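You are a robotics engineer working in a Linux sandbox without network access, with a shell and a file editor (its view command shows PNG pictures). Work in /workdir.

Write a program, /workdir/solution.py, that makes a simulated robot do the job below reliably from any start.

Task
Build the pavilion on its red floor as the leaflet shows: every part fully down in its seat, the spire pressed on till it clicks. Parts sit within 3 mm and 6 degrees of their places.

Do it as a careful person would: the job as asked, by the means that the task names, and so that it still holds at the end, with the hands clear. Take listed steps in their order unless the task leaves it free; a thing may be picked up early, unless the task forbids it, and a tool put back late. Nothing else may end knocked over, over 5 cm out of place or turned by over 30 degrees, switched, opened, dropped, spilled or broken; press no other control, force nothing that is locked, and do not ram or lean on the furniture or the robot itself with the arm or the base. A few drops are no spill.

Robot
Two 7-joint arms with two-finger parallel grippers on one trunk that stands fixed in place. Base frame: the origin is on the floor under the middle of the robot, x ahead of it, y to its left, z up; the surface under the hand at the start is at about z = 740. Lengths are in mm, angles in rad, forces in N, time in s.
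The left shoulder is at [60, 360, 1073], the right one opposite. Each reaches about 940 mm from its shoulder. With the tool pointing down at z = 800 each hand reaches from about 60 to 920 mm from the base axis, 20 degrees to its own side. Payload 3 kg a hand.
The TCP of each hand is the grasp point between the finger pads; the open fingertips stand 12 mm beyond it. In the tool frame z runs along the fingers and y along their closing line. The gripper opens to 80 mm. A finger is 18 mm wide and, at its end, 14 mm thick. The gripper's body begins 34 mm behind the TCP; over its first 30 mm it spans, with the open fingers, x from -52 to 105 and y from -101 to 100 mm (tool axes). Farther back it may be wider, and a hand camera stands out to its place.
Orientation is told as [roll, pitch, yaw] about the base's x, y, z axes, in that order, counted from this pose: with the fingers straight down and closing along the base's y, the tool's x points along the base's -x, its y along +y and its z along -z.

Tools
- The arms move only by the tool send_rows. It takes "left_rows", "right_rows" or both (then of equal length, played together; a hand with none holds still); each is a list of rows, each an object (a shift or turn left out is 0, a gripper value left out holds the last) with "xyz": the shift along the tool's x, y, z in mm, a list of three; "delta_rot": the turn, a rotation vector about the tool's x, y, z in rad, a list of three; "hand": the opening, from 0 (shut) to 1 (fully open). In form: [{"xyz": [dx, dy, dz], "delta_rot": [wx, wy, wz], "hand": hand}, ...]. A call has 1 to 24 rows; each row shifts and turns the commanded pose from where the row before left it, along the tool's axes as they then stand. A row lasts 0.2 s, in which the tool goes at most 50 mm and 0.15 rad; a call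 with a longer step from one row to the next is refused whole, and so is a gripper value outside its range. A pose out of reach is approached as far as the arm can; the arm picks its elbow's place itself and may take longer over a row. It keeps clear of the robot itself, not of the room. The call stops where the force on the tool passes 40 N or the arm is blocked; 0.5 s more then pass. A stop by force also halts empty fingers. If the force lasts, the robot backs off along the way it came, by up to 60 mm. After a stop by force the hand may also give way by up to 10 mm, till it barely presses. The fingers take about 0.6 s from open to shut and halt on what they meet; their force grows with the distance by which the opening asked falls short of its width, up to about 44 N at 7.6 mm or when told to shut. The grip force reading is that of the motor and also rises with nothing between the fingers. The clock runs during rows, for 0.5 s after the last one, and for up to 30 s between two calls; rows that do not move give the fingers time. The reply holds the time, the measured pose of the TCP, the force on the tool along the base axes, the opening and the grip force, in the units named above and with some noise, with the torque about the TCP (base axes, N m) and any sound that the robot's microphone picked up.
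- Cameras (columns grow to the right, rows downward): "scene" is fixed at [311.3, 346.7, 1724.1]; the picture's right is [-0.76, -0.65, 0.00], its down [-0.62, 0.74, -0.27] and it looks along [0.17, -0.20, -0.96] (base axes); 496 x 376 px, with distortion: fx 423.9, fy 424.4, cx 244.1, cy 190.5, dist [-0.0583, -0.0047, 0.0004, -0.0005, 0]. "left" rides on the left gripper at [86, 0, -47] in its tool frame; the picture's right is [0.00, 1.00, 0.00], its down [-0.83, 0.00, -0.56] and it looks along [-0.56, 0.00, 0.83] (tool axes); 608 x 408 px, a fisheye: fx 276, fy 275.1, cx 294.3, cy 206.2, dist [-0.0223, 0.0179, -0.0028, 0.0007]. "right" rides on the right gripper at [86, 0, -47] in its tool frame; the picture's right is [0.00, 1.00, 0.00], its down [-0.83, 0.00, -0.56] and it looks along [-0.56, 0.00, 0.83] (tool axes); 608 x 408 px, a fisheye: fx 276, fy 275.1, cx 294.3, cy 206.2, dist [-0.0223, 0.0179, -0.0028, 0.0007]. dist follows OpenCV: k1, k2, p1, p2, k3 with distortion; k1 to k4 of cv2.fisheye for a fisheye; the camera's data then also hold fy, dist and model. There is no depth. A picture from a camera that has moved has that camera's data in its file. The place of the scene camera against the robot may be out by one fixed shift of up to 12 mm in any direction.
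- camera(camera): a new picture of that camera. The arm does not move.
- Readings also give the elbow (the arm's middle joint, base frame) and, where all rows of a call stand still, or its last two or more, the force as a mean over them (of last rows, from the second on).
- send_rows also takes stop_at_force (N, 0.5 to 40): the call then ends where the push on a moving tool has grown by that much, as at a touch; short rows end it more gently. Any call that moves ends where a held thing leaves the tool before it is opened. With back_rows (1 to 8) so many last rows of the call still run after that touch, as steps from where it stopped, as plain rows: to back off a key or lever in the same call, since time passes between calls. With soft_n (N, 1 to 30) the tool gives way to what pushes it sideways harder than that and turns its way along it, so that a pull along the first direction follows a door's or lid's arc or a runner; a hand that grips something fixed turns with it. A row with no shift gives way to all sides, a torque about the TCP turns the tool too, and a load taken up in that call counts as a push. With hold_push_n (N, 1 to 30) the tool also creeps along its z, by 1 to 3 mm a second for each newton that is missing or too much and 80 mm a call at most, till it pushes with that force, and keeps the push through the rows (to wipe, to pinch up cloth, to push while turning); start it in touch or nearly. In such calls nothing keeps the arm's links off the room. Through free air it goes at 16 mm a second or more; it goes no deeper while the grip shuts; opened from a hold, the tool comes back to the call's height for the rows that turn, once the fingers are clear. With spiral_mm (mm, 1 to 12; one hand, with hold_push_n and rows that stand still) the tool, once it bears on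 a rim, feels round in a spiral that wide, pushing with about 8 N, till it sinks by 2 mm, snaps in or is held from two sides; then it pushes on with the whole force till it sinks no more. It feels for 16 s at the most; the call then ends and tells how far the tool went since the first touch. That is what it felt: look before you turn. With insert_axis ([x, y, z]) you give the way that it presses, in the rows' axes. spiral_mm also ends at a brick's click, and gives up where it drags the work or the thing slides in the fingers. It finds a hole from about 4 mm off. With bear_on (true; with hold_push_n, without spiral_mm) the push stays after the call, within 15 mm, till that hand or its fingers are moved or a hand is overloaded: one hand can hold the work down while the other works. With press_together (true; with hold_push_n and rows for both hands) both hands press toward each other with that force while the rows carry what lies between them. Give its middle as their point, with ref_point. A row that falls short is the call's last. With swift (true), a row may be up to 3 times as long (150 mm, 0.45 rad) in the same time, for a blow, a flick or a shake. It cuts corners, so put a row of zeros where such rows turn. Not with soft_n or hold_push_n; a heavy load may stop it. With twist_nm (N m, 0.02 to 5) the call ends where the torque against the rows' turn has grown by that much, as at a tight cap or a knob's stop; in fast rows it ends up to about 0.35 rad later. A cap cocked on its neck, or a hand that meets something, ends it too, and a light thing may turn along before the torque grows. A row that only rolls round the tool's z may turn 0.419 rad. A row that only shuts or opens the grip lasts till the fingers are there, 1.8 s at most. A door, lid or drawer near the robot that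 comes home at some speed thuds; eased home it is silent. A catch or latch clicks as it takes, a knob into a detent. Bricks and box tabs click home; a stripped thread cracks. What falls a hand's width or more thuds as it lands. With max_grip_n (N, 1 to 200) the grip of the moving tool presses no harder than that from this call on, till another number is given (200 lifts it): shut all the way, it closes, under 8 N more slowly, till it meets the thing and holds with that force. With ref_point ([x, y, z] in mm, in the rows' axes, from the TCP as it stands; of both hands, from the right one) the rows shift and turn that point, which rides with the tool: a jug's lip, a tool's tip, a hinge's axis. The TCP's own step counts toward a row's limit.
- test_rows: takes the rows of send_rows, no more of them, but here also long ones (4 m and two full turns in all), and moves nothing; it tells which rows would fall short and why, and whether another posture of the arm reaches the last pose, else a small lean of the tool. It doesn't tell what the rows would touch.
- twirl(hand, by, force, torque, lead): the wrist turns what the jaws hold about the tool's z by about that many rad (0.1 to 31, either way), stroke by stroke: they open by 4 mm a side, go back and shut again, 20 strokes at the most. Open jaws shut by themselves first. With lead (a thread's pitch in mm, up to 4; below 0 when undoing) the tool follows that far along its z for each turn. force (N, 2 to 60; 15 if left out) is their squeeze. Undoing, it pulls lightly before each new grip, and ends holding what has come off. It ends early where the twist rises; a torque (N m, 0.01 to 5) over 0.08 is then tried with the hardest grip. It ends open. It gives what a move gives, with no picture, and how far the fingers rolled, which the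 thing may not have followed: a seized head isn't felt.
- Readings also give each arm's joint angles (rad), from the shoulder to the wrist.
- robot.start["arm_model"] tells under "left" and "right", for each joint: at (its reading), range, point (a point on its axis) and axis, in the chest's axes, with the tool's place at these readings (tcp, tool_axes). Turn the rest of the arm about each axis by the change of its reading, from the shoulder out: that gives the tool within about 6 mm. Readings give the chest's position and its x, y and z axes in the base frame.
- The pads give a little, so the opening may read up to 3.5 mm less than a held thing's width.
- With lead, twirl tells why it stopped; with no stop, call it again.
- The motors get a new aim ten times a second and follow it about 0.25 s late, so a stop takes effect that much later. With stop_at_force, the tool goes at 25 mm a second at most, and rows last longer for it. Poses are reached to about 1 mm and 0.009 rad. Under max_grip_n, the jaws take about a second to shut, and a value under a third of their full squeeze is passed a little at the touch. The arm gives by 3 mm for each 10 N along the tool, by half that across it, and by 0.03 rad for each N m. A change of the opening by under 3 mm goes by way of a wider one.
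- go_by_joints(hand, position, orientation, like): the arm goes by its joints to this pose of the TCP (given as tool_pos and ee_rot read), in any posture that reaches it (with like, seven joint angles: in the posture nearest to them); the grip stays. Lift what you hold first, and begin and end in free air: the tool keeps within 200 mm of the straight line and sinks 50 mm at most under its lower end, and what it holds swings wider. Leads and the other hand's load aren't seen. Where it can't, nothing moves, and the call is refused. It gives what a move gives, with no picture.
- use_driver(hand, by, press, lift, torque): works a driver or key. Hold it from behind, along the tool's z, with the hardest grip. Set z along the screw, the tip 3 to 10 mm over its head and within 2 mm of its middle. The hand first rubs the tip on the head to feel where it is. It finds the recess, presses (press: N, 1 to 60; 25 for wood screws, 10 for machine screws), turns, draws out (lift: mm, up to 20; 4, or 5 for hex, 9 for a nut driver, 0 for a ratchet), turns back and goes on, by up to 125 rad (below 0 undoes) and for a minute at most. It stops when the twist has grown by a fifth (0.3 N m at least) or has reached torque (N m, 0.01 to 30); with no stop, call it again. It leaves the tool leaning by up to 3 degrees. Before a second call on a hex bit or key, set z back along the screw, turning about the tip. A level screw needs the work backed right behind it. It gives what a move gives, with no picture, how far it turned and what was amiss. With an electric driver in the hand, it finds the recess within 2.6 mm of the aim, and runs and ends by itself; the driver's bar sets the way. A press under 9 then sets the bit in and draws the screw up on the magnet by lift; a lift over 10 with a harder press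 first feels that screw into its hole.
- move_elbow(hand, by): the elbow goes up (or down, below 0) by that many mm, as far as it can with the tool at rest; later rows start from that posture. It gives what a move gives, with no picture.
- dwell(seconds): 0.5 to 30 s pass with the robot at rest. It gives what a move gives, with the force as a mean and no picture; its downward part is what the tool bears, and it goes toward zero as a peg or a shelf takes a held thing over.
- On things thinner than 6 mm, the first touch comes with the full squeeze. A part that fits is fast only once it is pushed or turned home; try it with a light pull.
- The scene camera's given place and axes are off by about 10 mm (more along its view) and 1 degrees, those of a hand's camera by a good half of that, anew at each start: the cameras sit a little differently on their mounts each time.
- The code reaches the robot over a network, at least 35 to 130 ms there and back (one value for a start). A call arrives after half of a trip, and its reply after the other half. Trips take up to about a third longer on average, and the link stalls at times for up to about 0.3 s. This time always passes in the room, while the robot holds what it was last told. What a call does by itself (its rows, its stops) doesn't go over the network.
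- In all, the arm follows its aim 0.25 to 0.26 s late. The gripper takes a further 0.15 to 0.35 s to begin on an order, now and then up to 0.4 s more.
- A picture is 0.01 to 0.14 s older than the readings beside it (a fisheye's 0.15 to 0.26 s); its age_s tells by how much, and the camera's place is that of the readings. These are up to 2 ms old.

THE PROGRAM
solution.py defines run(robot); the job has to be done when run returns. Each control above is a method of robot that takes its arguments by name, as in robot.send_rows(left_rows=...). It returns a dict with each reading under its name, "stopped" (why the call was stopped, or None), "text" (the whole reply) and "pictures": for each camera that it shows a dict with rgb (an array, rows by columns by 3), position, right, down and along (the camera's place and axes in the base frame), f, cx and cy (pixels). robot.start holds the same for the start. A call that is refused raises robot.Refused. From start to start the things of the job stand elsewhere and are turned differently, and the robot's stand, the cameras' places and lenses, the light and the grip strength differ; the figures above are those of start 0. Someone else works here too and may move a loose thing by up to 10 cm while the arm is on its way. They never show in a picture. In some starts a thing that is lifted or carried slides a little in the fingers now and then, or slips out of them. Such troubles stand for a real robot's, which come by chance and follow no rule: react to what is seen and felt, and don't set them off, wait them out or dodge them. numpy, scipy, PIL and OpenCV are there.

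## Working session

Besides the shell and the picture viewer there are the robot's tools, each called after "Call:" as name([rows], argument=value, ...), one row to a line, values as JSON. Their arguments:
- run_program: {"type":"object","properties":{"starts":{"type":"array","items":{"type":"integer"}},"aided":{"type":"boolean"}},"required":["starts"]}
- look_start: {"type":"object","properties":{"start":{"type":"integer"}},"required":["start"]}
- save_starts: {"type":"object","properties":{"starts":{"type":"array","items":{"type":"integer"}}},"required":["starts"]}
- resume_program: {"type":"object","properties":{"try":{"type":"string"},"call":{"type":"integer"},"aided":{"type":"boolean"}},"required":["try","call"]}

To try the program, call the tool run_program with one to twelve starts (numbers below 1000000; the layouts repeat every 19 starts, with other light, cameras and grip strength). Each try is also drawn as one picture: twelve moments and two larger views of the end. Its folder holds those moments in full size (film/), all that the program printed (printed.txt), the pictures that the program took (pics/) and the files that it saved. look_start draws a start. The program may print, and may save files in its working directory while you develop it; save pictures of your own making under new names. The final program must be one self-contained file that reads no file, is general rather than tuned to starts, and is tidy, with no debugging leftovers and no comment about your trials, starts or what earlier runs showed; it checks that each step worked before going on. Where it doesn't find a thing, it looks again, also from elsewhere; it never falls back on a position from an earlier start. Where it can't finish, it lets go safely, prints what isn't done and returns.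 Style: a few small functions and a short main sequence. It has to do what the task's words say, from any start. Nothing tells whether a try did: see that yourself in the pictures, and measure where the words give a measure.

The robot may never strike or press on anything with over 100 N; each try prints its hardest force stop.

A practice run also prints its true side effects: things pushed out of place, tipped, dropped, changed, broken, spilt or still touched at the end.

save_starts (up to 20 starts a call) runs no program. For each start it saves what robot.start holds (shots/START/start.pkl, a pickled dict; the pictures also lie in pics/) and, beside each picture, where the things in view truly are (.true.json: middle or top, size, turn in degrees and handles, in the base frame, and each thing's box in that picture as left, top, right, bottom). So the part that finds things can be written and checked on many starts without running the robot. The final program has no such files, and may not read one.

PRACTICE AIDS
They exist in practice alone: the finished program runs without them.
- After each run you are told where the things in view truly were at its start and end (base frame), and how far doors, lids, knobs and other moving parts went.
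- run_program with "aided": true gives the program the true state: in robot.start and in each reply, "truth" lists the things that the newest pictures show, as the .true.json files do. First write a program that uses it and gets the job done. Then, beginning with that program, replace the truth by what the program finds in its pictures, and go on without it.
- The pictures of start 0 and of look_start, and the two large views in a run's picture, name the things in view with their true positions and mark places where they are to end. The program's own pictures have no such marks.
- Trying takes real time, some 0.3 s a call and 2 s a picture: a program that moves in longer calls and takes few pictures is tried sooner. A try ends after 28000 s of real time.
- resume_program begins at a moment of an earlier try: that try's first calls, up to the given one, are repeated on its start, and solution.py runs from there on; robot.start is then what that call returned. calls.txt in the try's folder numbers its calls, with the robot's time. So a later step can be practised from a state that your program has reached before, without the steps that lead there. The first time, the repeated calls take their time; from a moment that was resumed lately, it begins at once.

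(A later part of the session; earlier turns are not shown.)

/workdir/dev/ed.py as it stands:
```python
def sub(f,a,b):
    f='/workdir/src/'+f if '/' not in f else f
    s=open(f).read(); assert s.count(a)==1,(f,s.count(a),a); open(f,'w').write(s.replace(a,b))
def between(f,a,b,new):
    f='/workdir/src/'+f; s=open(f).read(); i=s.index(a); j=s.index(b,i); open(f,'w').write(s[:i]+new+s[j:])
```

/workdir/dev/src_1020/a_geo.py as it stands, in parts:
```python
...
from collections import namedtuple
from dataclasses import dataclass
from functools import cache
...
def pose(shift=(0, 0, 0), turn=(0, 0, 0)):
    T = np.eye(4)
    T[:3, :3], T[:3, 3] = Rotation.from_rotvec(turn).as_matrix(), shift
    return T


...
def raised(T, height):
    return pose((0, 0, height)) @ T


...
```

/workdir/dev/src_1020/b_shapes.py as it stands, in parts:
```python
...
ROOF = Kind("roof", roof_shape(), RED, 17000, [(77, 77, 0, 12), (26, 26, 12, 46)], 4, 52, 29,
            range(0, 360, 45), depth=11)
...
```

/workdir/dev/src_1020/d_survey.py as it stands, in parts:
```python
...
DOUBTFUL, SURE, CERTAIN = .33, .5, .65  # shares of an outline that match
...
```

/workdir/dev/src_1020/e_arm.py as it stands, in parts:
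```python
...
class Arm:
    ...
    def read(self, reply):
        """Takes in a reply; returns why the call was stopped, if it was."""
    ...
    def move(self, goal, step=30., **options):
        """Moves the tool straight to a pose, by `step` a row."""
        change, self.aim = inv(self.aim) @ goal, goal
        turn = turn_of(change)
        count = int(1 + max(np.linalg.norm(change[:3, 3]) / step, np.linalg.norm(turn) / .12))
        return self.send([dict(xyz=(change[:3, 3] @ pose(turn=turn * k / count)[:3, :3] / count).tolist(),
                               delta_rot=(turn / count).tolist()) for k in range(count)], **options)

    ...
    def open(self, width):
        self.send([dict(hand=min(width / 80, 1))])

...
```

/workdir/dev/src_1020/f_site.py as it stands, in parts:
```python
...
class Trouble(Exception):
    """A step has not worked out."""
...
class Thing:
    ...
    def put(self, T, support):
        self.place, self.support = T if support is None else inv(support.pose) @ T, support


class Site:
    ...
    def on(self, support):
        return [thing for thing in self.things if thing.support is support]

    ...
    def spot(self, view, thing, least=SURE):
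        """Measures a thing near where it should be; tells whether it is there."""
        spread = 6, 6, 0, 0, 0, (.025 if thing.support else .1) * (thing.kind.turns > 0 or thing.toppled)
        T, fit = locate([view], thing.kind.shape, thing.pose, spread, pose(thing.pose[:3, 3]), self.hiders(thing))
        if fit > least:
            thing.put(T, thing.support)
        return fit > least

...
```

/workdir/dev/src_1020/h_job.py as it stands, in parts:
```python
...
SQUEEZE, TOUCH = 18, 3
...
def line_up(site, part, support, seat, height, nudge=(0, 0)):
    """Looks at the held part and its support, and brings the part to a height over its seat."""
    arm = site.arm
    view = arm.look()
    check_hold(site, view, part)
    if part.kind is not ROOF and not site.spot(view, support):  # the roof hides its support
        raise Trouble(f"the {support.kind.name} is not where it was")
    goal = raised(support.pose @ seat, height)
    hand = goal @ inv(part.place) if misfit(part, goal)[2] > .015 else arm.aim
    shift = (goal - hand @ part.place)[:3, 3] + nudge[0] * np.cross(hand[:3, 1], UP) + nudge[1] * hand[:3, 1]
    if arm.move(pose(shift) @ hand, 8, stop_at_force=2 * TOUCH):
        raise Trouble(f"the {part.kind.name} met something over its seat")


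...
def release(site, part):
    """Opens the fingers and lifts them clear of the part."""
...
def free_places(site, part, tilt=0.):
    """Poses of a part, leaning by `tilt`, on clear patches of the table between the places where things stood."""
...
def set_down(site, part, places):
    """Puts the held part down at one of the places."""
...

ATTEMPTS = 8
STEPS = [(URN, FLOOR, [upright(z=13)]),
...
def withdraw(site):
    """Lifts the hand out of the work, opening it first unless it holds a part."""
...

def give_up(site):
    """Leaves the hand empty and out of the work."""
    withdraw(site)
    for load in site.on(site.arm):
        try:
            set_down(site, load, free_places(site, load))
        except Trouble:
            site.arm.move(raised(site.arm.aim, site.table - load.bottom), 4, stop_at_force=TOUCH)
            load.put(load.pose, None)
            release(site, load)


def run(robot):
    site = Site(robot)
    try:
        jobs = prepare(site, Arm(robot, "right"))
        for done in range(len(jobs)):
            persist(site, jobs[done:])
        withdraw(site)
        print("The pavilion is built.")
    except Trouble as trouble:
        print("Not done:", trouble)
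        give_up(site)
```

View /tmp/v/a.png

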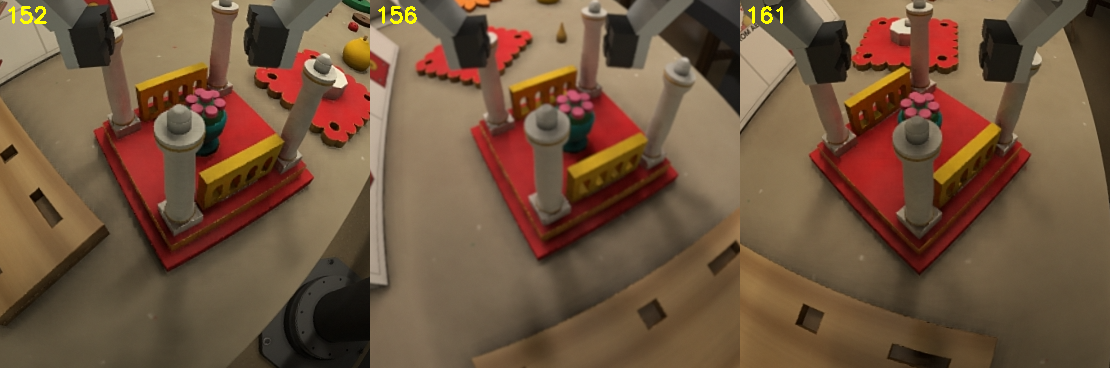

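Call:
run_program(starts=[164,165,166,167,168,169,170,171,172,173,174,175])

```text
start 164: the program ran to its end; ended at 1080 s after 499 calls; force stops 0; side effects: none; picture: runs/049_start164/film.png
truly, at the start (base frame, mm): pavilion floor middle [571.0, 147.0, 754.0], turned -99.0 degrees; foam pillar middle [505.0, 407.0, 811.0], turned -109.0 degrees; foam pillar middle [482.0, 339.0, 811.0], turned -109.0 degrees; foam pillar middle [609.0, 372.0, 811.0], turned -109.0 degrees; foam pillar middle [586.0, 304.0, 811.0], turned -109.0 degrees; foam railing middle [424.0, 434.0, 776.0], turned -109.0 degrees; foam railing middle [401.0, 366.0, 776.0], turned -109.0 degrees; flower urn middle [462.0, -29.0, 776.0], turned 120.0 degrees; pavilion roof middle [698.0, -72.0, 763.0], turned 152.0 degrees; onion dome middle [391.0, 75.0, 770.0], turned 53.0 degrees; spire middle [422.0, 182.0, 758.0], turned -43.0 degrees; drying block middle [494.0, 373.0, 751.0], turned -109.0 degrees; foam ladybird middle [457.0, -285.0, 749.0], turned -90.0 degrees
truly, at the end (base frame, mm): pavilion floor middle [565.0, 127.0, 754.0], turned -98.0 degrees; foam pillar middle [623.0, 171.0, 816.0], turned -8.0 degrees; foam pillar middle [506.0, 83.0, 816.0], turned -99.0 degrees; foam pillar middle [608.0, 69.0, 816.0], turned -98.0 degrees; foam pillar middle [521.0, 186.0, 816.0], turned -96.0 degrees; foam railing middle [572.0, 178.0, 781.0], turned -98.0 degrees; foam railing middle [557.0, 75.0, 781.0], turned -99.0 degrees; flower urn middle [564.0, 126.0, 789.0], turned 142.0 degrees; pavilion roof middle [565.0, 127.0, 891.0], turned 172.0 degrees; onion dome middle [565.0, 126.0, 932.0], turned 90.0 degrees; spire middle [564.0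, 126.0, 971.0], turned -104.0 degrees; leaflet middle [821.0, 284.0, 873.0], turned -97.0 degrees; drying block middle [493.0, 373.0, 751.0], turned -108.0 degrees; clock stalk middle [455.0, -500.0, 787.0], turned -90.0 degrees; seed disc middle [457.0, -375.0, 746.0], turned -90.0 degrees; leaf pair middle [372.0, -300.0, 746.0], turned -96.0 degrees
Trouble: the arm was stopped on its way
Trouble: the dome is not where it was
Trouble: the dome is not where it was
Trouble: the hand has no room to put the spire down
Trouble: the dome is not where it was
Trouble: the hand has no room to put the spire down
Trouble: the dome is not where it was
Not done: the spire and what follows it are not in place

start 165: the program ran to its end; ended at 626 s after 348 calls; force stops 0; side effects: none; picture: runs/049_start165/film.png
truly, at the start (base frame, mm): pavilion floor middle [556.0, 235.0, 754.0], turned -72.0 degrees; foam pillar middle [570.0, 464.0, 811.0], turned -91.0 degrees; foam pillar middle [568.0, 392.0, 811.0], turned -91.0 degrees; foam pillar middle [680.0, 462.0, 811.0], turned -91.0 degrees; foam pillar middle [678.0, 390.0, 811.0], turned -91.0 degrees; foam railing middle [485.0, 466.0, 776.0], turned -91.0 degrees; foam railing middle [483.0, 394.0, 776.0], turned -91.0 degrees; flower urn middle [346.0, 51.0, 776.0], turned 168.0 degrees; pavilion roof middle [483.0, -61.0, 763.0], turned -82.0 degrees; onion dome middle [391.0, 162.0, 770.0], turned -32.0 degrees; spire middle [617.0, -34.0, 758.0], turned 156.0 degrees; drying block middle [569.0, 428.0, 751.0], turned -91.0 degrees; foam ladybird middle [457.0, -285.0, 749.0], turned -90.0 degrees; leaf pair middle [372.0, -300.0, 746.0], turned -96.0 degrees; large petal ring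 middle [602.0, -290.0, 745.0], turned -82.0 degrees
truly, at the end (base frame, mm): pavilion floor middle [556.0, 236.0, 754.0], turned -73.0 degrees; foam pillar middle [590.0, 300.0, 816.0], turned -73.0 degrees; foam pillar middle [521.0, 170.0, 816.0], turned -73.0 degrees; foam pillar middle [620.0, 201.0, 816.0], turned 17.0 degrees; foam pillar middle [491.0, 270.0, 816.0], turned -73.0 degrees; foam railing middle [540.0, 285.0, 781.0], turned -73.0 degrees; foam railing middle [571.0, 186.0, 781.0], turned -73.0 degrees; flower urn middle [556.0, 235.0, 789.0], turned 170.0 degrees; pavilion roof middle [556.0, 235.0, 891.0], turned -73.0 degrees; onion dome middle [556.0, 235.0, 932.0], turned -60.0 degrees; spire middle [556.0, 235.0, 970.0], turned 158.0 degrees; drying block middle [579.0, 407.0, 751.0], turned -82.0 degrees; clock stalk middle [455.0, -500.0, 787.0], turned -90.0 degrees; seed disc middle [457.0, -375.0, 746.0], turned -90.0 degrees; leaf pair middle [372.0, -300.0, 746.0], turned -96.0 degrees; leaflet middle [875.0, 235.0, 873.0], turned -91.0 degrees
The pavilion is built.

start 166: the program ran to its end; ended at 620 s after 331 calls; force stops 0; side effects: none; picture: runs/049_start166/film.png
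truly, at the start (base frame, mm): pavilion floor middle [754.0, 181.0, 754.0], turned -180.0 degrees; foam pillar middle [588.0, 436.0, 811.0], turned -81.0 degrees; foam pillar middle [599.0, 365.0, 811.0], turned -81.0 degrees; foam pillar middle [697.0, 453.0, 811.0], turned -81.0 degrees; foam pillar middle [708.0, 381.0, 811.0], turned -81.0 degrees; foam railing middle [504.0, 424.0, 776.0], turned -81.0 degrees; foam railing middle [515.0, 353.0, 776.0], turned -81.0 degrees; flower urn middle [549.0, -220.0, 776.0], turned 89.0 degrees; pavilion roof middle [569.0, -14.0, 763.0], turned -28.0 degrees; onion dome middle [536.0, 248.0, 770.0], turned -17.0 degrees; spire middle [617.0, -156.0, 758.0], turned -44.0 degrees; drying block middle [594.0, 401.0, 751.0], turned -81.0 degrees; leaf pair middle [472.0, -300.0, 746.0], turned -96.0 degrees; foam ladybird middle [557.0, -285.0, 749.0], turned -90.0 degrees
truly, at the end (base frame, mm): pavilion floor middle [747.0, 182.0, 754.0], turned -180.0 degrees; foam pillar middle [798.0, 234.0, 816.0], turned -90.0 degrees; foam pillar middle [695.0, 129.0, 816.0], turned -90.0 degrees; foam pillar middle [694.0, 233.0, 816.0], turned 179.0 degrees; foam pillar middle [799.0, 130.0, 816.0], turned -90.0 degrees; foam railing middle [695.0, 182.0, 781.0], turned 0.0 degrees; foam railing middle [798.0, 182.0, 781.0], turned 0.0 degrees; flower urn middle [746.0, 182.0, 789.0], turned 89.0 degrees; pavilion roof middle [746.0, 182.0, 891.0], turned 0.0 degrees; onion dome middle [747.0, 182.0, 932.0], turned 13.0 degrees; spire middle [747.0, 182.0, 970.0], turned -44.0 degrees; leaflet middle [952.0, 190.0, 873.0], turned -90.0 degrees; drying block middle [594.0, 401.0, 751.0], turned -81.0 degrees; leaf pair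 middle [472.0, -300.0, 746.0], turned -96.0 degrees; clock stalk middle [555.0, -500.0, 787.0], turned -90.0 degrees
The pavilion is built.

start 167: the program ran to its end; ended at 625 s after 342 calls; force stops 0; side effects: none; picture: runs/049_start167/film.png
truly, at the start (base frame, mm): pavilion floor middle [718.0, 249.0, 754.0], turned -26.0 degrees; foam pillar middle [617.0, 511.0, 811.0], turned -90.0 degrees; foam pillar middle [617.0, 439.0, 811.0], turned -90.0 degrees; foam pillar middle [727.0, 512.0, 811.0], turned -90.0 degrees; foam pillar middle [727.0, 440.0, 811.0], turned -90.0 degrees; foam railing middle [532.0, 510.0, 776.0], turned -90.0 degrees; foam railing middle [532.0, 438.0, 776.0], turned -90.0 degrees; flower urn middle [540.0, 227.0, 776.0], turned 11.0 degrees; pavilion roof middle [672.0, -34.0, 763.0], turned 30.0 degrees; onion dome middle [547.0, 141.0, 770.0], turned -99.0 degrees; spire middle [469.0, 246.0, 758.0], turned -91.0 degrees; foam ladybird middle [557.0, -235.0, 749.0], turned -90.0 degrees; leaf pair middle [472.0, -250.0, 746.0], turned -96.0 degrees; drying block middle [617.0, 475.0, 751.0], turned -90.0 degrees; large petal ring middle [702.0, -240.0, 745.0], turned -82.0 degrees; seed disc middle [557.0, -325.0, 746.0], turned -90.0 degrees
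truly, at the end (base frame, mm): pavilion floor middle [718.0, 248.0, 754.0], turned -26.0 degrees; foam pillar middle [788.0, 272.0, 816.0], turned 64.0 degrees; foam pillar middle [649.0, 223.0, 816.0], turned -116.0 degrees; foam pillar middle [694.0, 318.0, 816.0], turned 153.0 degrees; foam pillar middle [743.0, 178.0, 816.0], turned -115.0 degrees; foam railing middle [671.0, 270.0, 781.0], turned 154.0 degrees; foam railing middle [765.0, 226.0, 781.0], turned -26.0 degrees; flower urn middle [718.0, 248.0, 789.0], turned 15.0 degrees; pavilion roof middle [719.0, 248.0, 891.0], turned 65.0 degrees; onion dome middle [719.0, 249.0, 932.0], turned -80.0 degrees; spire middle [719.0, 249.0, 970.0], turned -86.0 degrees; leaflet middle [959.0, 203.0, 873.0], turned -94.0 degrees; drying block middle [615.0, 453.0, 751.0], turned -86.0 degrees; clock stalk middle [555.0, -450.0, 787.0], turned -90.0 degrees
The pavilion is built.

start 168: the program ran to its end; ended at 532 s after 318 calls; force stops 0; side effects: none; picture: runs/049_start168/film.png
truly, at the start (base frame, mm): pavilion floor middle [722.0, 189.0, 754.0], turned 22.0 degrees; foam pillar middle [635.0, 450.0, 811.0], turned -83.0 degrees; foam pillar middle [643.0, 379.0, 811.0], turned -83.0 degrees; foam pillar middle [744.0, 463.0, 811.0], turned -83.0 degrees; foam pillar middle [753.0, 392.0, 811.0], turned -83.0 degrees; foam railing middle [550.0, 440.0, 776.0], turned -83.0 degrees; foam railing middle [559.0, 369.0, 776.0], turned -83.0 degrees; flower urn middle [508.0, -173.0, 776.0], turned 143.0 degrees; pavilion roof middle [675.0, -41.0, 763.0], turned 116.0 degrees; onion dome middle [517.0, 240.0, 770.0], turned 173.0 degrees; spire middle [508.0, -77.0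, 758.0], turned -51.0 degrees; foam ladybird middle [557.0, -285.0, 749.0], turned -90.0 degrees; leaf pair middle [472.0, -300.0, 746.0], turned -96.0 degrees; drying block middle [639.0, 415.0, 751.0], turned -83.0 degrees; large petal ring middle [702.0, -290.0, 745.0], turned -82.0 degrees; seed disc middle [557.0, -375.0, 746.0], turned -90.0 degrees
truly, at the end (base frame, mm): pavilion floor middle [723.0, 188.0, 754.0], turned 22.0 degrees; foam pillar middle [695.0, 120.0, 816.0], turned -69.0 degrees; foam pillar middle [751.0, 256.0, 816.0], turned -68.0 degrees; foam pillar middle [790.0, 160.0, 816.0], turned -68.0 degrees; foam pillar middle [655.0, 217.0, 816.0], turned -68.0 degrees; foam railing middle [771.0, 207.0, 781.0], turned -158.0 degrees; foam railing middle [675.0, 168.0, 781.0], turned -158.0 degrees; flower urn middle [723.0, 188.0, 789.0], turned 150.0 degrees; pavilion roof middle [723.0, 188.0, 891.0], turned 112.0 degrees; onion dome middle [724.0, 187.0, 932.0], turned 150.0 degrees; spire middle [724.0, 187.0, 970.0], turned -44.0 degrees; leaflet middle [954.0, 81.0, 873.0], turned -91.0 degrees; drying block middle [639.0, 415.0, 751.0], turned -83.0 degrees; leaf pair middle [472.0, -300.0, 746.0], turned -96.0 degrees; clock stalk middle [555.0, -500.0, 787.0], turned -90.0 degrees; seed disc middle [557.0, -375.0, 746.0], turned -90.0 degrees
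The pavilion is built.

start 169: the program ran to its end; ended at 557 s after 318 calls; force stops 0; side effects: none; picture: runs/049_start169/film.png
truly, at the start (base frame, mm): pavilion floor middle [672.0, 248.0, 754.0], turned -158.0 degrees; foam pillar middle [679.0, 487.0, 811.0], turned -82.0 degrees; foam pillar middle [690.0, 415.0, 811.0], turned -82.0 degrees; foam pillar middle [788.0, 503.0, 811.0], turned -82.0 degrees; foam pillar middle [799.0, 432.0, 811.0], turned -82.0 degrees; foam railing middle [595.0, 474.0, 776.0], turned -82.0 degrees; foam railing middle [606.0, 403.0, 776.0], turned -82.0 degrees; flower urn middle [524.0, 18.0, 776.0], turned 176.0 degrees; pavilion roof middle [798.0, -38.0, 763.0], turned -164.0 degrees; onion dome middle [501.0, 228.0, 770.0], turned -157.0 degrees; spire middle [673.0, -26.0, 758.0], turned 117.0 degrees; drying block middle [685.0, 451.0, 751.0], turned -82.0 degrees; leaf pair middle [522.0, -250.0, 746.0], turned -96.0 degrees; foam ladybird middle [607.0, -235.0, 749.0], turned -90.0 degrees; seed disc middle [607.0, -325.0, 746.0], turned -90.0 degrees; large petal ring middle [752.0, -240.0, 745.0], turned -82.0 degrees
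truly, at the end (base frame, mm): pavilion floor middle [671.0, 247.0, 754.0], turned -157.0 degrees; foam pillar middle [643.0, 180.0, 816.0], turned -67.0 degrees; foam pillar middle [699.0, 315.0, 816.0], turned -68.0 degrees; foam pillar middle [739.0, 220.0, 816.0], turned -67.0 degrees; foam pillar middle [603.0, 274.0, 816.0], turned -67.0 degrees; foam railing middle [719.0, 268.0, 781.0], turned -157.0 degrees; foam railing middle [623.0, 227.0, 781.0], turned -157.0 degrees; flower urn middle [671.0, 248.0, 789.0], turned -176.0 degrees; pavilion roof middle [672.0, 247.0, 891.0], turned -157.0 degrees; onion dome middle [672.0, 248.0, 932.0], turned 166.0 degrees; spire middle [672.0, 248.0, 970.0], turned 109.0 degrees; drying block middle [685.0, 451.0, 751.0], turned -82.0 degrees; leaflet middle [1005.0, 273.0, 873.0], turned -90.0 degrees
The pavilion is built.

start 170: the program ran to its end; ended at 611 s after 320 calls; force stops 0; side effects: none; picture: runs/049_start170/film.png
truly, at the start (base frame, mm): pavilion floor middle [513.0, 172.0, 754.0], turned 79.0 degrees; foam pillar middle [488.0, 411.0, 811.0], turned -84.0 degrees; foam pillar middle [496.0, 339.0, 811.0], turned -84.0 degrees; foam pillar middle [598.0, 422.0, 811.0], turned -84.0 degrees; foam pillar middle [605.0, 351.0, 811.0], turned -84.0 degrees; foam railing middle [404.0, 402.0, 776.0], turned -84.0 degrees; foam railing middle [411.0, 330.0, 776.0], turned -84.0 degrees; flower urn middle [356.0, -148.0, 776.0], turned 82.0 degrees; pavilion roof middle [666.0, -83.0, 763.0], turned 80.0 degrees; onion dome middle [451.0, -68.0, 770.0], turned -166.0 degrees; spire middle [421.0, 48.0, 758.0], turned 123.0 degrees; drying block middle [492.0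, 375.0, 751.0], turned -84.0 degrees; foam ladybird middle [457.0, -285.0, 749.0], turned -90.0 degrees; large petal ring middle [602.0, -290.0, 745.0], turned -82.0 degrees; leaf pair middle [372.0, -300.0, 746.0], turned -96.0 degrees; leaflet middle [836.0, 273.0, 873.0], turned -87.0 degrees
truly, at the end (base frame, mm): pavilion floor middle [516.0, 174.0, 754.0], turned 79.0 degrees; foam pillar middle [556.0, 114.0, 816.0], turned 79.0 degrees; foam pillar middle [475.0, 235.0, 816.0], turned -101.0 degrees; foam pillar middle [577.0, 216.0, 816.0], turned -101.0 degrees; foam pillar middle [455.0, 133.0, 816.0], turned -101.0 degrees; foam railing middle [526.0, 225.0, 781.0], turned -101.0 degrees; foam railing middle [506.0, 123.0, 781.0], turned -101.0 degrees; flower urn middle [515.0, 174.0, 789.0], turned 85.0 degrees; pavilion roof middle [515.0, 174.0, 891.0], turned 79.0 degrees; onion dome middle [515.0, 174.0, 932.0], turned 138.0 degrees; spire middle [515.0, 174.0, 970.0], turned 127.0 degrees; clock stalk middle [455.0, -500.0, 787.0], turned -90.0 degrees; drying block middle [492.0, 375.0, 751.0], turned -84.0 degrees; seed disc middle [457.0, -375.0, 746.0], turned -90.0 degrees; leaf pair middle [372.0, -300.0, 746.0], turned -96.0 degrees; leaflet middle [836.0, 273.0, 873.0], turned -87.0 degrees
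The pavilion is built.

start 171: the program ran to its end; ended at 722 s after 361 calls; force stops 0; side effects: none; picture: runs/049_start171/film.png
truly, at the start (base frame, mm): pavilion floor middle [445.0, 219.0, 754.0], turned -13.0 degrees; foam pillar middle [557.0, 453.0, 811.0], turned -90.0 degrees; foam pillar middle [557.0, 381.0, 811.0], turned -90.0 degrees; foam pillar middle [667.0, 453.0, 811.0], turned -90.0 degrees; foam pillar middle [667.0, 381.0, 811.0], turned -90.0 degrees; foam railing middle [472.0, 452.0, 776.0], turned -90.0 degrees; foam railing middle [472.0, 380.0, 776.0], turned -90.0 degrees; flower urn middle [609.0, 89.0, 776.0], turned 125.0 degrees; pavilion roof middle [409.0, 16.0, 763.0], turned -98.0 degrees; onion dome middle [403.0, -127.0, 770.0], turned -92.0 degrees; spire middle [563.0, -61.0, 758.0], turned -49.0 degrees; drying block middle [557.0, 417.0, 751.0], turned -90.0 degrees; foam ladybird middle [457.0, -285.0, 749.0], turned -90.0 degrees; leaflet middle [838.0, 245.0, 873.0], turned -93.0 degrees; large petal ring middle [602.0, -290.0, 745.0], turned -82.0 degrees; leaf pair middle [372.0, -300.0, 746.0], turned -96.0 degrees
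truly, at the end (base frame, mm): pavilion floor middle [446.0, 218.0, 754.0], turned -13.0 degrees; foam pillar middle [509.0, 257.0, 816.0], turned 77.0 degrees; foam pillar middle [384.0, 180.0, 816.0], turned -103.0 degrees; foam pillar middle [407.0, 280.0, 816.0], turned 167.0 degrees; foam pillar middle [485.0, 155.0, 816.0], turned -103.0 degrees; foam railing middle [497.0, 206.0, 781.0], turned 167.0 degrees; flower urn middle [446.0, 218.0, 789.0], turned 127.0 degrees; pavilion roof middle [447.0, 218.0, 891.0], turned -104.0 degrees; onion dome middle [446.0, 218.0, 932.0], turned -61.0 degrees; spire middle [446.0, 218.0, 970.0], turned -48.0 degrees; clock stalk middle [455.0, -500.0, 787.0], turned -90.0 degrees; seed disc middle [457.0, -375.0, 746.0], turned -90.0 degrees; leaf pair middle [372.0, -300.0, 746.0], turned -96.0 degrees; drying block middle [572.0, 402.0, 751.0], turned -86.0 degrees; foam ladybird middle [457.0, -285.0, 749.0], turned -90.0 degrees
Trouble: the roof is not where it was
The pavilion is built.

start 172: the program ran to its end; ended at 569 s after 317 calls; force stops 0; side effects: none; picture: runs/049_start172/film.png
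truly, at the start (base frame, mm): pavilion floor middle [656.0, 224.0, 754.0], turned -142.0 degrees; foam pillar middle [627.0, 471.0, 811.0], turned -97.0 degrees; foam pillar middle [618.0, 400.0, 811.0], turned -97.0 degrees; foam pillar middle [736.0, 457.0, 811.0], turned -97.0 degrees; foam pillar middle [727.0, 386.0, 811.0], turned -97.0 degrees; foam railing middle [543.0, 482.0, 776.0], turned -97.0 degrees; foam railing middle [534.0, 411.0, 776.0], turned -97.0 degrees; flower urn middle [460.0, 260.0, 776.0], turned 124.0 degrees; pavilion roof middle [766.0, -30.0, 763.0], turned 86.0 degrees; onion dome middle [557.0, 55.0, 770.0], turned 79.0 degrees; spire middle [575.0, -12.0, 758.0], turned 131.0 degrees; drying block middle [623.0, 436.0, 751.0], turned -97.0 degrees; foam ladybird middle [557.0, -235.0, 749.0], turned -90.0 degrees; leaf pair middle [472.0, -250.0, 746.0], turned -96.0 degrees; large petal ring middle [702.0, -240.0, 745.0], turned -82.0 degrees
truly, at the end (base frame, mm): pavilion floor middle [658.0, 222.0, 754.0], turned -142.0 degrees; foam pillar middle [731.0, 213.0, 816.0], turned -142.0 degrees; foam pillar middle [584.0, 231.0, 816.0], turned -52.0 degrees; foam pillar middle [649.0, 149.0, 816.0], turned -52.0 degrees; foam pillar middle [667.0, 295.0, 816.0], turned -51.0 degrees; foam railing middle [699.0, 255.0, 781.0], turned -142.0 degrees; foam railing middle [617.0, 190.0, 781.0], turned -142.0 degrees; flower urn middle [657.0, 223.0, 789.0], turned 118.0 degrees; pavilion roof middle [657.0, 222.0, 891.0], turned 38.0 degrees; onion dome middle [658.0, 222.0, 932.0], turned 117.0 degrees; spire middle [658.0, 222.0, 970.0], turned 124.0 degrees; leaflet middle [935.0, 314.0, 873.0], turned -103.0 degrees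; drying block middle [623.0, 436.0, 751.0], turned -97.0 degrees; clock stalk middle [555.0, -450.0, 787.0], turned -90.0 degrees
The pavilion is built.

start 173: the program ran to its end; ended at 573 s after 318 calls; force stops 0; side effects: none; picture: runs/049_start173/film.png
truly, at the start (base frame, mm): pavilion floor middle [650.0, 233.0, 754.0], turned -174.0 degrees; foam pillar middle [633.0, 502.0, 811.0], turned -123.0 degrees; foam pillar middle [594.0, 441.0, 811.0], turned -123.0 degrees; foam pillar middle [726.0, 442.0, 811.0], turned -123.0 degrees; foam pillar middle [686.0, 381.0, 811.0], turned -123.0 degrees; foam railing middle [562.0, 548.0, 776.0], turned -123.0 degrees; foam railing middle [523.0, 488.0, 776.0], turned -123.0 degrees; flower urn middle [461.0, 137.0, 776.0], turned 94.0 degrees; pavilion roof middle [721.0, 18.0, 763.0], turned -111.0 degrees; onion dome middle [501.0, 6.0, 770.0], turned -140.0 degrees; spire middle [560.0, 72.0, 758.0], turned 116.0 degrees; foam ladybird middle [557.0, -185.0, 749.0], turned -90.0 degrees; large petal ring middle [702.0, -190.0, 745.0], turned -82.0 degrees; leaf pair middle [472.0, -200.0, 746.0], turned -96.0 degrees; seed disc middle [557.0, -275.0, 746.0], turned -90.0 degrees; drying block middle [614.0, 472.0, 751.0], turned -123.0 degrees
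truly, at the end (base frame, mm): pavilion floor middle [649.0, 232.0, 754.0], turned -174.0 degrees; foam pillar middle [706.0, 185.0, 816.0], turned -84.0 degrees; foam pillar middle [592.0, 279.0, 816.0], turned -85.0 degrees; foam pillar middle [602.0, 176.0, 816.0], turned -174.0 degrees; foam pillar middle [696.0, 289.0, 816.0], turned -175.0 degrees; foam railing middle [701.0, 238.0, 781.0], turned -174.0 degrees; foam railing middle [597.0, 227.0, 781.0], turned -174.0 degrees; flower urn middle [649.0, 232.0, 789.0], turned 69.0 degrees; pavilion roof middle [650.0, 232.0, 891.0], turned -84.0 degrees; onion dome middle [650.0, 232.0, 932.0], turned -89.0 degrees; spire middle [650.0, 232.0, 970.0], turned 121.0 degrees; leaflet middle [909.0, 356.0, 873.0], turned -96.0 degrees; drying block middle [614.0, 472.0, 751.0], turned -123.0 degrees
The pavilion is built.

start 174: the program ran to its end; ended at 566 s after 325 calls; force stops 0; side effects: none; picture: runs/049_start174/film.png
truly, at the start (base frame, mm): pavilion floor middle [694.0, 172.0, 754.0], turned -87.0 degrees; foam pillar middle [575.0, 438.0, 811.0], turned -80.0 degrees; foam pillar middle [587.0, 367.0, 811.0], turned -80.0 degrees; foam pillar middle [683.0, 458.0, 811.0], turned -80.0 degrees; foam pillar middle [696.0, 387.0, 811.0], turned -80.0 degrees; foam railing middle [491.0, 423.0, 776.0], turned -80.0 degrees; foam railing middle [504.0, 352.0, 776.0], turned -80.0 degrees; flower urn middle [493.0, 24.0, 776.0], turned 44.0 degrees; pavilion roof middle [696.0, -68.0, 763.0], turned -115.0 degrees; onion dome middle [564.0, 231.0, 770.0], turned -87.0 degrees; spire middle [554.0, 128.0, 758.0], turned -40.0 degrees; drying block middle [581.0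, 403.0, 751.0], turned -80.0 degrees; foam ladybird middle [557.0, -285.0, 749.0], turned -90.0 degrees; leaf pair middle [472.0, -300.0, 746.0], turned -96.0 degrees
truly, at the end (base frame, mm): pavilion floor middle [695.0, 170.0, 754.0], turned -88.0 degrees; foam pillar middle [750.0, 121.0, 816.0], turned -88.0 degrees; foam pillar middle [641.0, 220.0, 816.0], turned -88.0 degrees; foam pillar middle [746.0, 224.0, 816.0], turned 92.0 degrees; foam pillar middle [646.0, 116.0, 816.0], turned -87.0 degrees; foam railing middle [693.0, 223.0, 781.0], turned -87.0 degrees; foam railing middle [698.0, 118.0, 781.0], turned -88.0 degrees; flower urn middle [695.0, 170.0, 789.0], turned 42.0 degrees; pavilion roof middle [696.0, 170.0, 891.0], turned -88.0 degrees; onion dome middle [697.0, 170.0, 932.0], turned -174.0 degrees; spire middle [697.0, 170.0, 970.0], turned -37.0 degrees; leaflet middle [947.0, 147.0, 873.0], turned -92.0 degrees; drying block middle [581.0, 403.0, 751.0], turned -80.0 degrees; leaf pair middle [472.0, -300.0, 746.0], turned -96.0 degrees; clock stalk middle [555.0, -500.0, 787.0], turned -90.0 degrees; seed disc middle [557.0, -375.0, 746.0], turned -90.0 degrees
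The pavilion is built.

start 175: the program ran to its end; ended at 655 s after 345 calls; force stops 0; side effects: none; picture: runs/049_start175/film.png
truly, at the start (base frame, mm): pavilion floor middle [705.0, 204.0, 754.0], turned -80.0 degrees; foam pillar middle [696.0, 448.0, 811.0], turned -83.0 degrees; foam pillar middle [705.0, 377.0, 811.0], turned -83.0 degrees; foam pillar middle [806.0, 461.0, 811.0], turned -83.0 degrees; foam pillar middle [814.0, 390.0, 811.0], turned -83.0 degrees; foam railing middle [612.0, 438.0, 776.0], turned -83.0 degrees; foam railing middle [621.0, 366.0, 776.0], turned -83.0 degrees; flower urn middle [569.0, 141.0, 776.0], turned 104.0 degrees; pavilion roof middle [773.0, -32.0, 763.0], turned 49.0 degrees; onion dome middle [595.0, -197.0, 770.0], turned 177.0 degrees; spire middle [632.0, -17.0, 758.0], turned 140.0 degrees; drying block middle [701.0, 412.0, 751.0], turned -83.0 degrees; leaf pair middle [522.0, -300.0, 746.0], turned -96.0 degrees
truly, at the end (base frame, mm): pavilion floor middle [703.0, 197.0, 754.0], turned -79.0 degrees; foam pillar middle [764.0, 156.0, 816.0], turned 9.0 degrees; foam pillar middle [642.0, 239.0, 816.0], turned -80.0 degrees; foam pillar middle [744.0, 258.0, 816.0], turned 100.0 degrees; foam pillar middle [661.0, 137.0, 816.0], turned -80.0 degrees; foam railing middle [693.0, 249.0, 781.0], turned 100.0 degrees; foam railing middle [712.0, 146.0, 781.0], turned -80.0 degrees; flower urn middle [703.0, 196.0, 789.0], turned 101.0 degrees; pavilion roof middle [704.0, 197.0, 891.0], turned 11.0 degrees; onion dome middle [704.0, 196.0, 932.0], turned 143.0 degrees; spire middle [704.0, 196.0, 970.0], turned 136.0 degrees; drying block middle [701.0, 413.0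, 751.0], turned -83.0 degrees; leaflet middle [1006.0, 77.0, 873.0], turned -90.0 degrees
The pavilion is built.
```

```bash
cd /workdir && cp solution.py dev/final_048.py && cat runs/049_start164/printed.txt; ls runs/049_start164/pics/*_left.png | wc -l; grep -n "camera" runs/049_start164/calls.txt | awk '{print NR": "$0}' | sed -n '100,175p' | awk '{printf "%s %s %s | ", $1,$2,$3}'; echo; sed -n '335,352p' runs/049_start164/calls.txt
```

```text
Trouble: the arm was stopped on its way
Trouble: the dome is not where it was
Trouble: the dome is not where it was
Trouble: the hand has no room to put the spire down
Trouble: the dome is not where it was
Trouble: the hand has no room to put the spire down
Trouble: the dome is not where it was
Not done: the spire and what follows it are not in place
169
100: 315:315 644.9 | 101: 317:317 647.8 | 102: 319:319 651.0 | 103: 323:323 655.1 | 104: 326:326 658.3 | 105: 331:331 671.2 | 106: 333:333 674.8 | 107: 335:335 678.2 | 108: 337:337 682.9 | 109: 339:339 692.2 | 110: 341:341 696.7 | 111: 343:343 700.7 | 112: 347:347 737.4 | 113: 349:349 740.2 | 114: 351:351 742.9 | 115: 355:355 747.0 | 116: 358:358 750.2 | 117: 362:362 759.5 | 118: 370:370 781.7 | 119: 372:372 785.1 | 120: 374:374 788.6 | 121: 376:376 792.8 | 122: 379:379 803.1 | 123: 381:381 806.6 | 124: 384:384 811.8 | 125: 389:389 842.4 | 126: 391:391 845.2 | 127: 393:393 847.9 | 128: 397:397 853.0 | 129: 400:400 856.2 | 130: 404:404 864.5 | 131: 406:406 867.4 | 132: 409:409 875.1 | 133: 411:411 878.4 | 134: 413:413 882.6 | 135: 415:415 887.1 | 136: 419:419 897.6 | 137: 421:421 900.5 | 138: 423:423 902.5 | 139: 428:428 912.2 | 140: 430:430 915.1 | 141: 432:432 918.4 | 142: 434:434 922.8 | 143: 436:436 934.3 | 144: 438:438 938.8 | 145: 441:441 946.0 | 146: 443:443 949.4 | 147: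 445:445 952.4 | 148: 447:447 956.8 | 149: 449:449 967.2 | 150: 451:451 970.9 | 151: 455:455 979.9 | 152: 457:457 982.8 | 153: 459:459 984.7 | 154: 464:464 994.2 | 155: 466:466 998.1 | 156: 468:468 1001.1 | 157: 470:470 1005.4 | 158: 472:472 1018.4 | 159: 474:474 1023.0 | 160: 477:477 1030.3 | 161: 479:479 1033.0 | 162: 481:481 1036.0 | 163: 483:483 1040.3 | 164: 485:485 1051.3 | 165: 487:487 1055.1 | 166: 491:491 1063.6 | 167: 493:493 1066.6 | 168: 495:495 1068.7 | 
335 678.2 s camera
336 682.4 s go_by_joints
337 682.9 s camera
338 691.7 s go_by_joints
339 692.2 s camera
340 696.1 s go_by_joints
341 696.7 s camera
342 700.2 s go_by_joints
343 700.7 s camera
344 731.9 s send_rows
345 735.6 s go_by_joints
346 736.9 s go_by_joints
347 737.4 s camera
348 739.7 s send_rows
349 740.2 s camera
350 742.4 s send_rows
351 742.9 s camera
352 743.9 s send_rows
```

```bash
cd /workdir && python3 - <<'E'
import cv2,glob,json,numpy as np
P=sorted(glob.glob('runs/049_start164/pics/*_left.png'))
ims=[]
for k in (103,104,109,110,113,116,117,122,123,124,127,129,130,137,138,168):
    im=cv2.imread(P[k])[::-1,::-1][0:330,150:480].copy(); cv2.putText(im,str(k),(5,22),0,.7,(0,255,255),2); ims.append(im)
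cv2.imwrite('/tmp/v/a.png',np.vstack([np.hstack(ims[i:i+4]) for i in range(0,16,4)]))
print(P[:2])
E
```

```text
['runs/049_start164/pics/000_left.png', 'runs/049_start164/pics/006_left.png']
```

View /tmp/v/a.png

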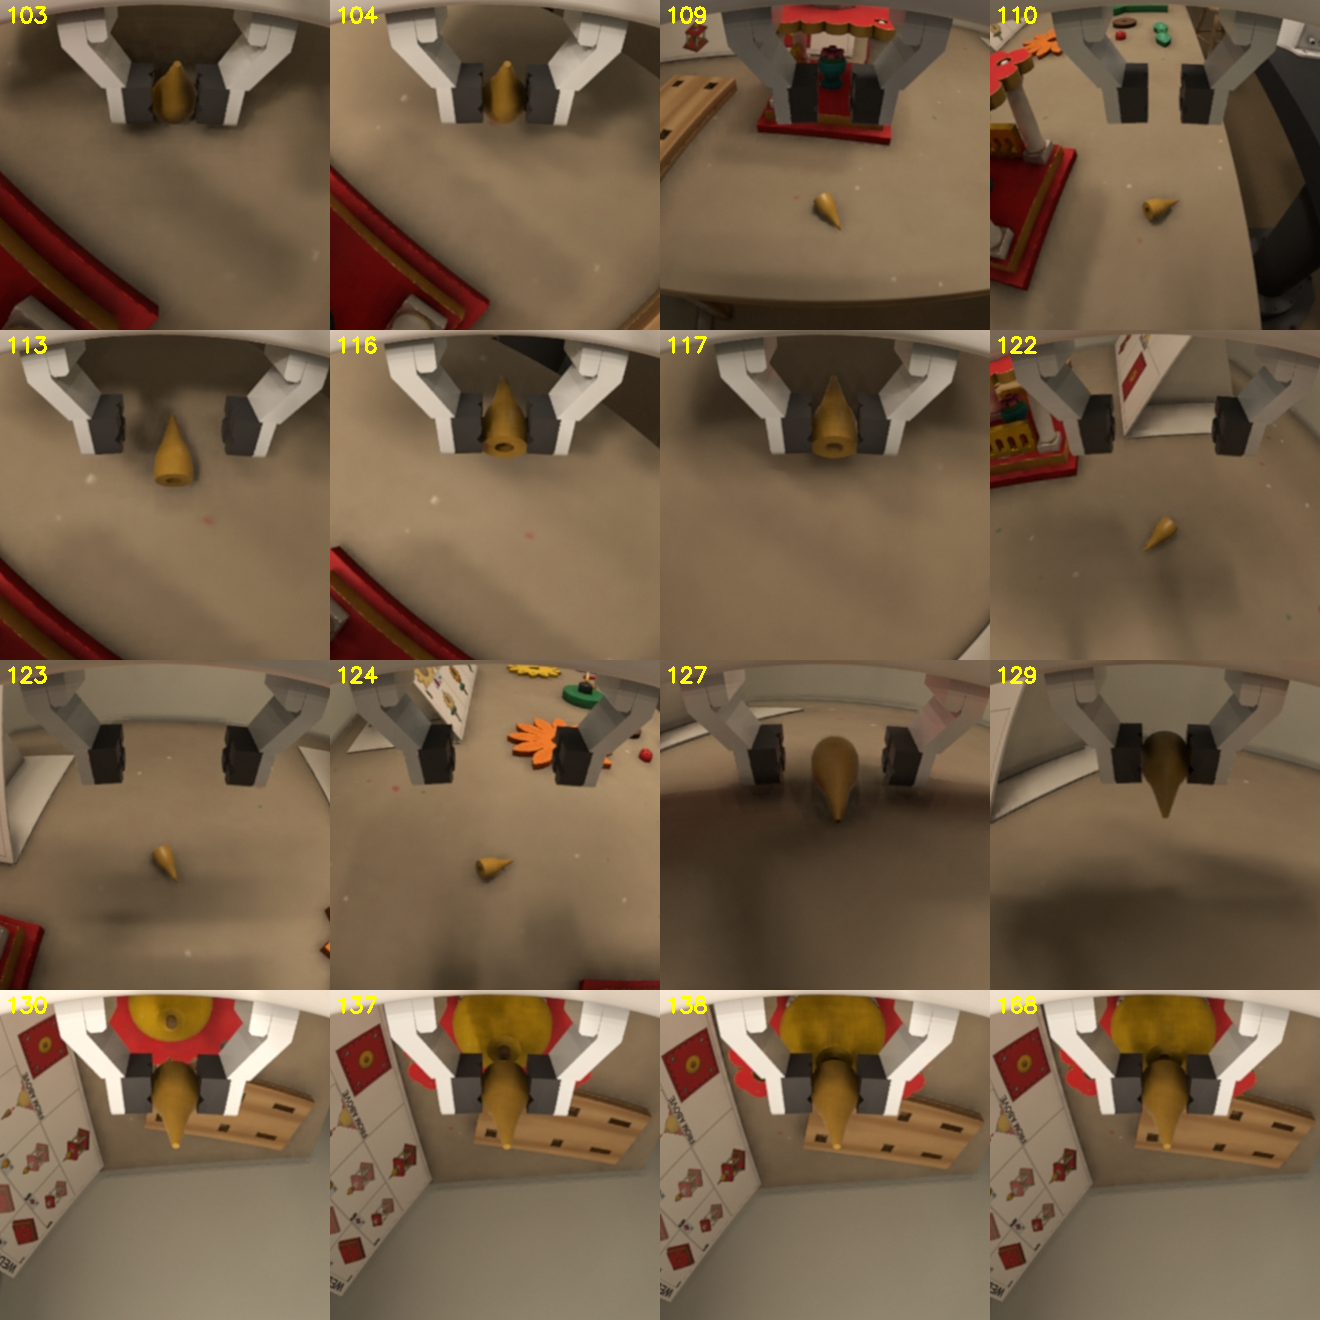

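```bash
cd /workdir && python3 - <<'E'
exec(open('dev/ed.py').read())
sub('h_job.py','''    if part.kind is not ROOF and not site.spot(view, support):  # the roof hides its support
        raise Trouble(f"the {support.kind.name} is not where it was")
''','''    steep = arm.pose[2, 2] < -.5  # a level hand hides much of the support, and the roof hides all of it
    if part.kind is not ROOF and not site.spot(view, support, SURE if steep else CERTAIN) and steep:
        raise Trouble(f"the {support.kind.name} is not where it was")
''')
sub('h_job.py','ATTEMPTS = 8','ATTEMPTS = 12')
between('h_job.py','def give_up(','def run(','''def give_up(site):
    """Leaves the hand empty and out of the work."""
    withdraw(site)
    for load in site.on(site.arm):
        for places in (free_places(site, load), [load.home]):
            with suppress(Trouble):
                return set_down(site, load, places)
        site.arm.move(raised(site.arm.aim, site.table - load.bottom), 4, stop_at_force=TOUCH)
        load.put(load.pose, None)
        release(site, load)


''')
sub('a_geo.py','from dataclasses import','from contextlib import suppress\nfrom dataclasses import')
E
dev/build.sh
```

```text
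1647 solution.py
```

Call:
run_program(starts=[164])

```text
start 164: the program ran to its end; ended at 658 s after 342 calls; force stops 0; side effects: none; picture: runs/050_start164/film.png
truly, at the start (base frame, mm): pavilion floor middle [571.0, 147.0, 754.0], turned -99.0 degrees; foam pillar middle [505.0, 407.0, 811.0], turned -109.0 degrees; foam pillar middle [482.0, 339.0, 811.0], turned -109.0 degrees; foam pillar middle [609.0, 372.0, 811.0], turned -109.0 degrees; foam pillar middle [586.0, 304.0, 811.0], turned -109.0 degrees; foam railing middle [424.0, 434.0, 776.0], turned -109.0 degrees; foam railing middle [401.0, 366.0, 776.0], turned -109.0 degrees; flower urn middle [462.0, -29.0, 776.0], turned 120.0 degrees; pavilion roof middle [698.0, -72.0, 763.0], turned 152.0 degrees; onion dome middle [391.0, 75.0, 770.0], turned 53.0 degrees; spire middle [422.0, 182.0, 758.0], turned -43.0 degrees; drying block middle [494.0, 373.0, 751.0], turned -109.0 degrees; foam ladybird middle [457.0, -285.0, 749.0], turned -90.0 degrees
truly, at the end (base frame, mm): pavilion floor middle [565.0, 126.0, 754.0], turned -98.0 degrees; foam pillar middle [624.0, 171.0, 816.0], turned -8.0 degrees; foam pillar middle [506.0, 82.0, 816.0], turned -99.0 degrees; foam pillar middle [609.0, 67.0, 816.0], turned -99.0 degrees; foam pillar middle [521.0, 185.0, 816.0], turned -100.0 degrees; foam railing middle [572.0, 178.0, 781.0], turned -98.0 degrees; foam railing middle [558.0, 74.0, 781.0], turned -98.0 degrees; flower urn middle [565.0, 126.0, 789.0], turned 143.0 degrees; pavilion roof middle [566.0, 127.0, 891.0], turned 172.0 degrees; onion dome middle [566.0, 127.0, 932.0], turned 90.0 degrees; spire middle [566.0, 127.0, 970.0], turned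 -35.0 degrees; clock stalk middle [455.0, -500.0, 787.0], turned -90.0 degrees; leaflet middle [821.0, 284.0, 873.0], turned -97.0 degrees; seed disc middle [457.0, -375.0, 746.0], turned -90.0 degrees; leaf pair middle [372.0, -300.0, 746.0], turned -96.0 degrees; drying block middle [494.0, 373.0, 751.0], turned -109.0 degrees
The pavilion is built.
END 657.5 342
```

```bash
cd /workdir; ls; ls dev src; cat dev/build.sh; wc -l src/*.py; ls runs 2>/dev/null | tail -5
```

```text
data
dev
pics
runs
shots
solution.py
src
start0
truth.txt
dev:
base.py
build.sh
dims.py
e1.py
e2.py
e3.py
e4.py
e5.py
e6.py
e7.py
ed.py
final_048.py
geo.py
kin.py
lib.py
mont.py
plan.py
resume.py
src_0020
src_0320
src_0345
src_0535
src_1020
sum.py
t1.py
t10.py
t11.py
t12.py
t13.py
t14.py
t15.py
t16.py
t17.py
t18.py
t19.py
t2.py
t20.py
t21.py
t22.py
t23.py
t24.py
t25.py
t26.py
t27.py
t28.py
t29.py
t3.py
t30.py
t31.py
t32.py
t33.py
t34.py
t35.py
t4.py
t5.py
t6.py
t7.py
t8.py
t9.py

src:
a_geo.py
b_shapes.py
c_vision.py
d_survey.py
e_arm.py
f_site.py
g_seek.py
h_job.py
z_dev.py
#!/bin/bash
cd /workdir; if [ "$1" = final ]; then cat src/[a-y]*_*.py > solution.py; else cat src/[a-z]*_*.py > solution.py; fi; python3 -c "import ast;ast.parse(open('/workdir/solution.py').read())"; wc -l solution.py
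   65 src/a_geo.py
  199 src/b_shapes.py
  161 src/c_vision.py
  138 src/d_survey.py
  148 src/e_arm.py
  225 src/f_site.py
   88 src/g_seek.py
  525 src/h_job.py
   98 src/z_dev.py
 1647 total
049_start172
049_start173
049_start174
049_start175
050_start164
```

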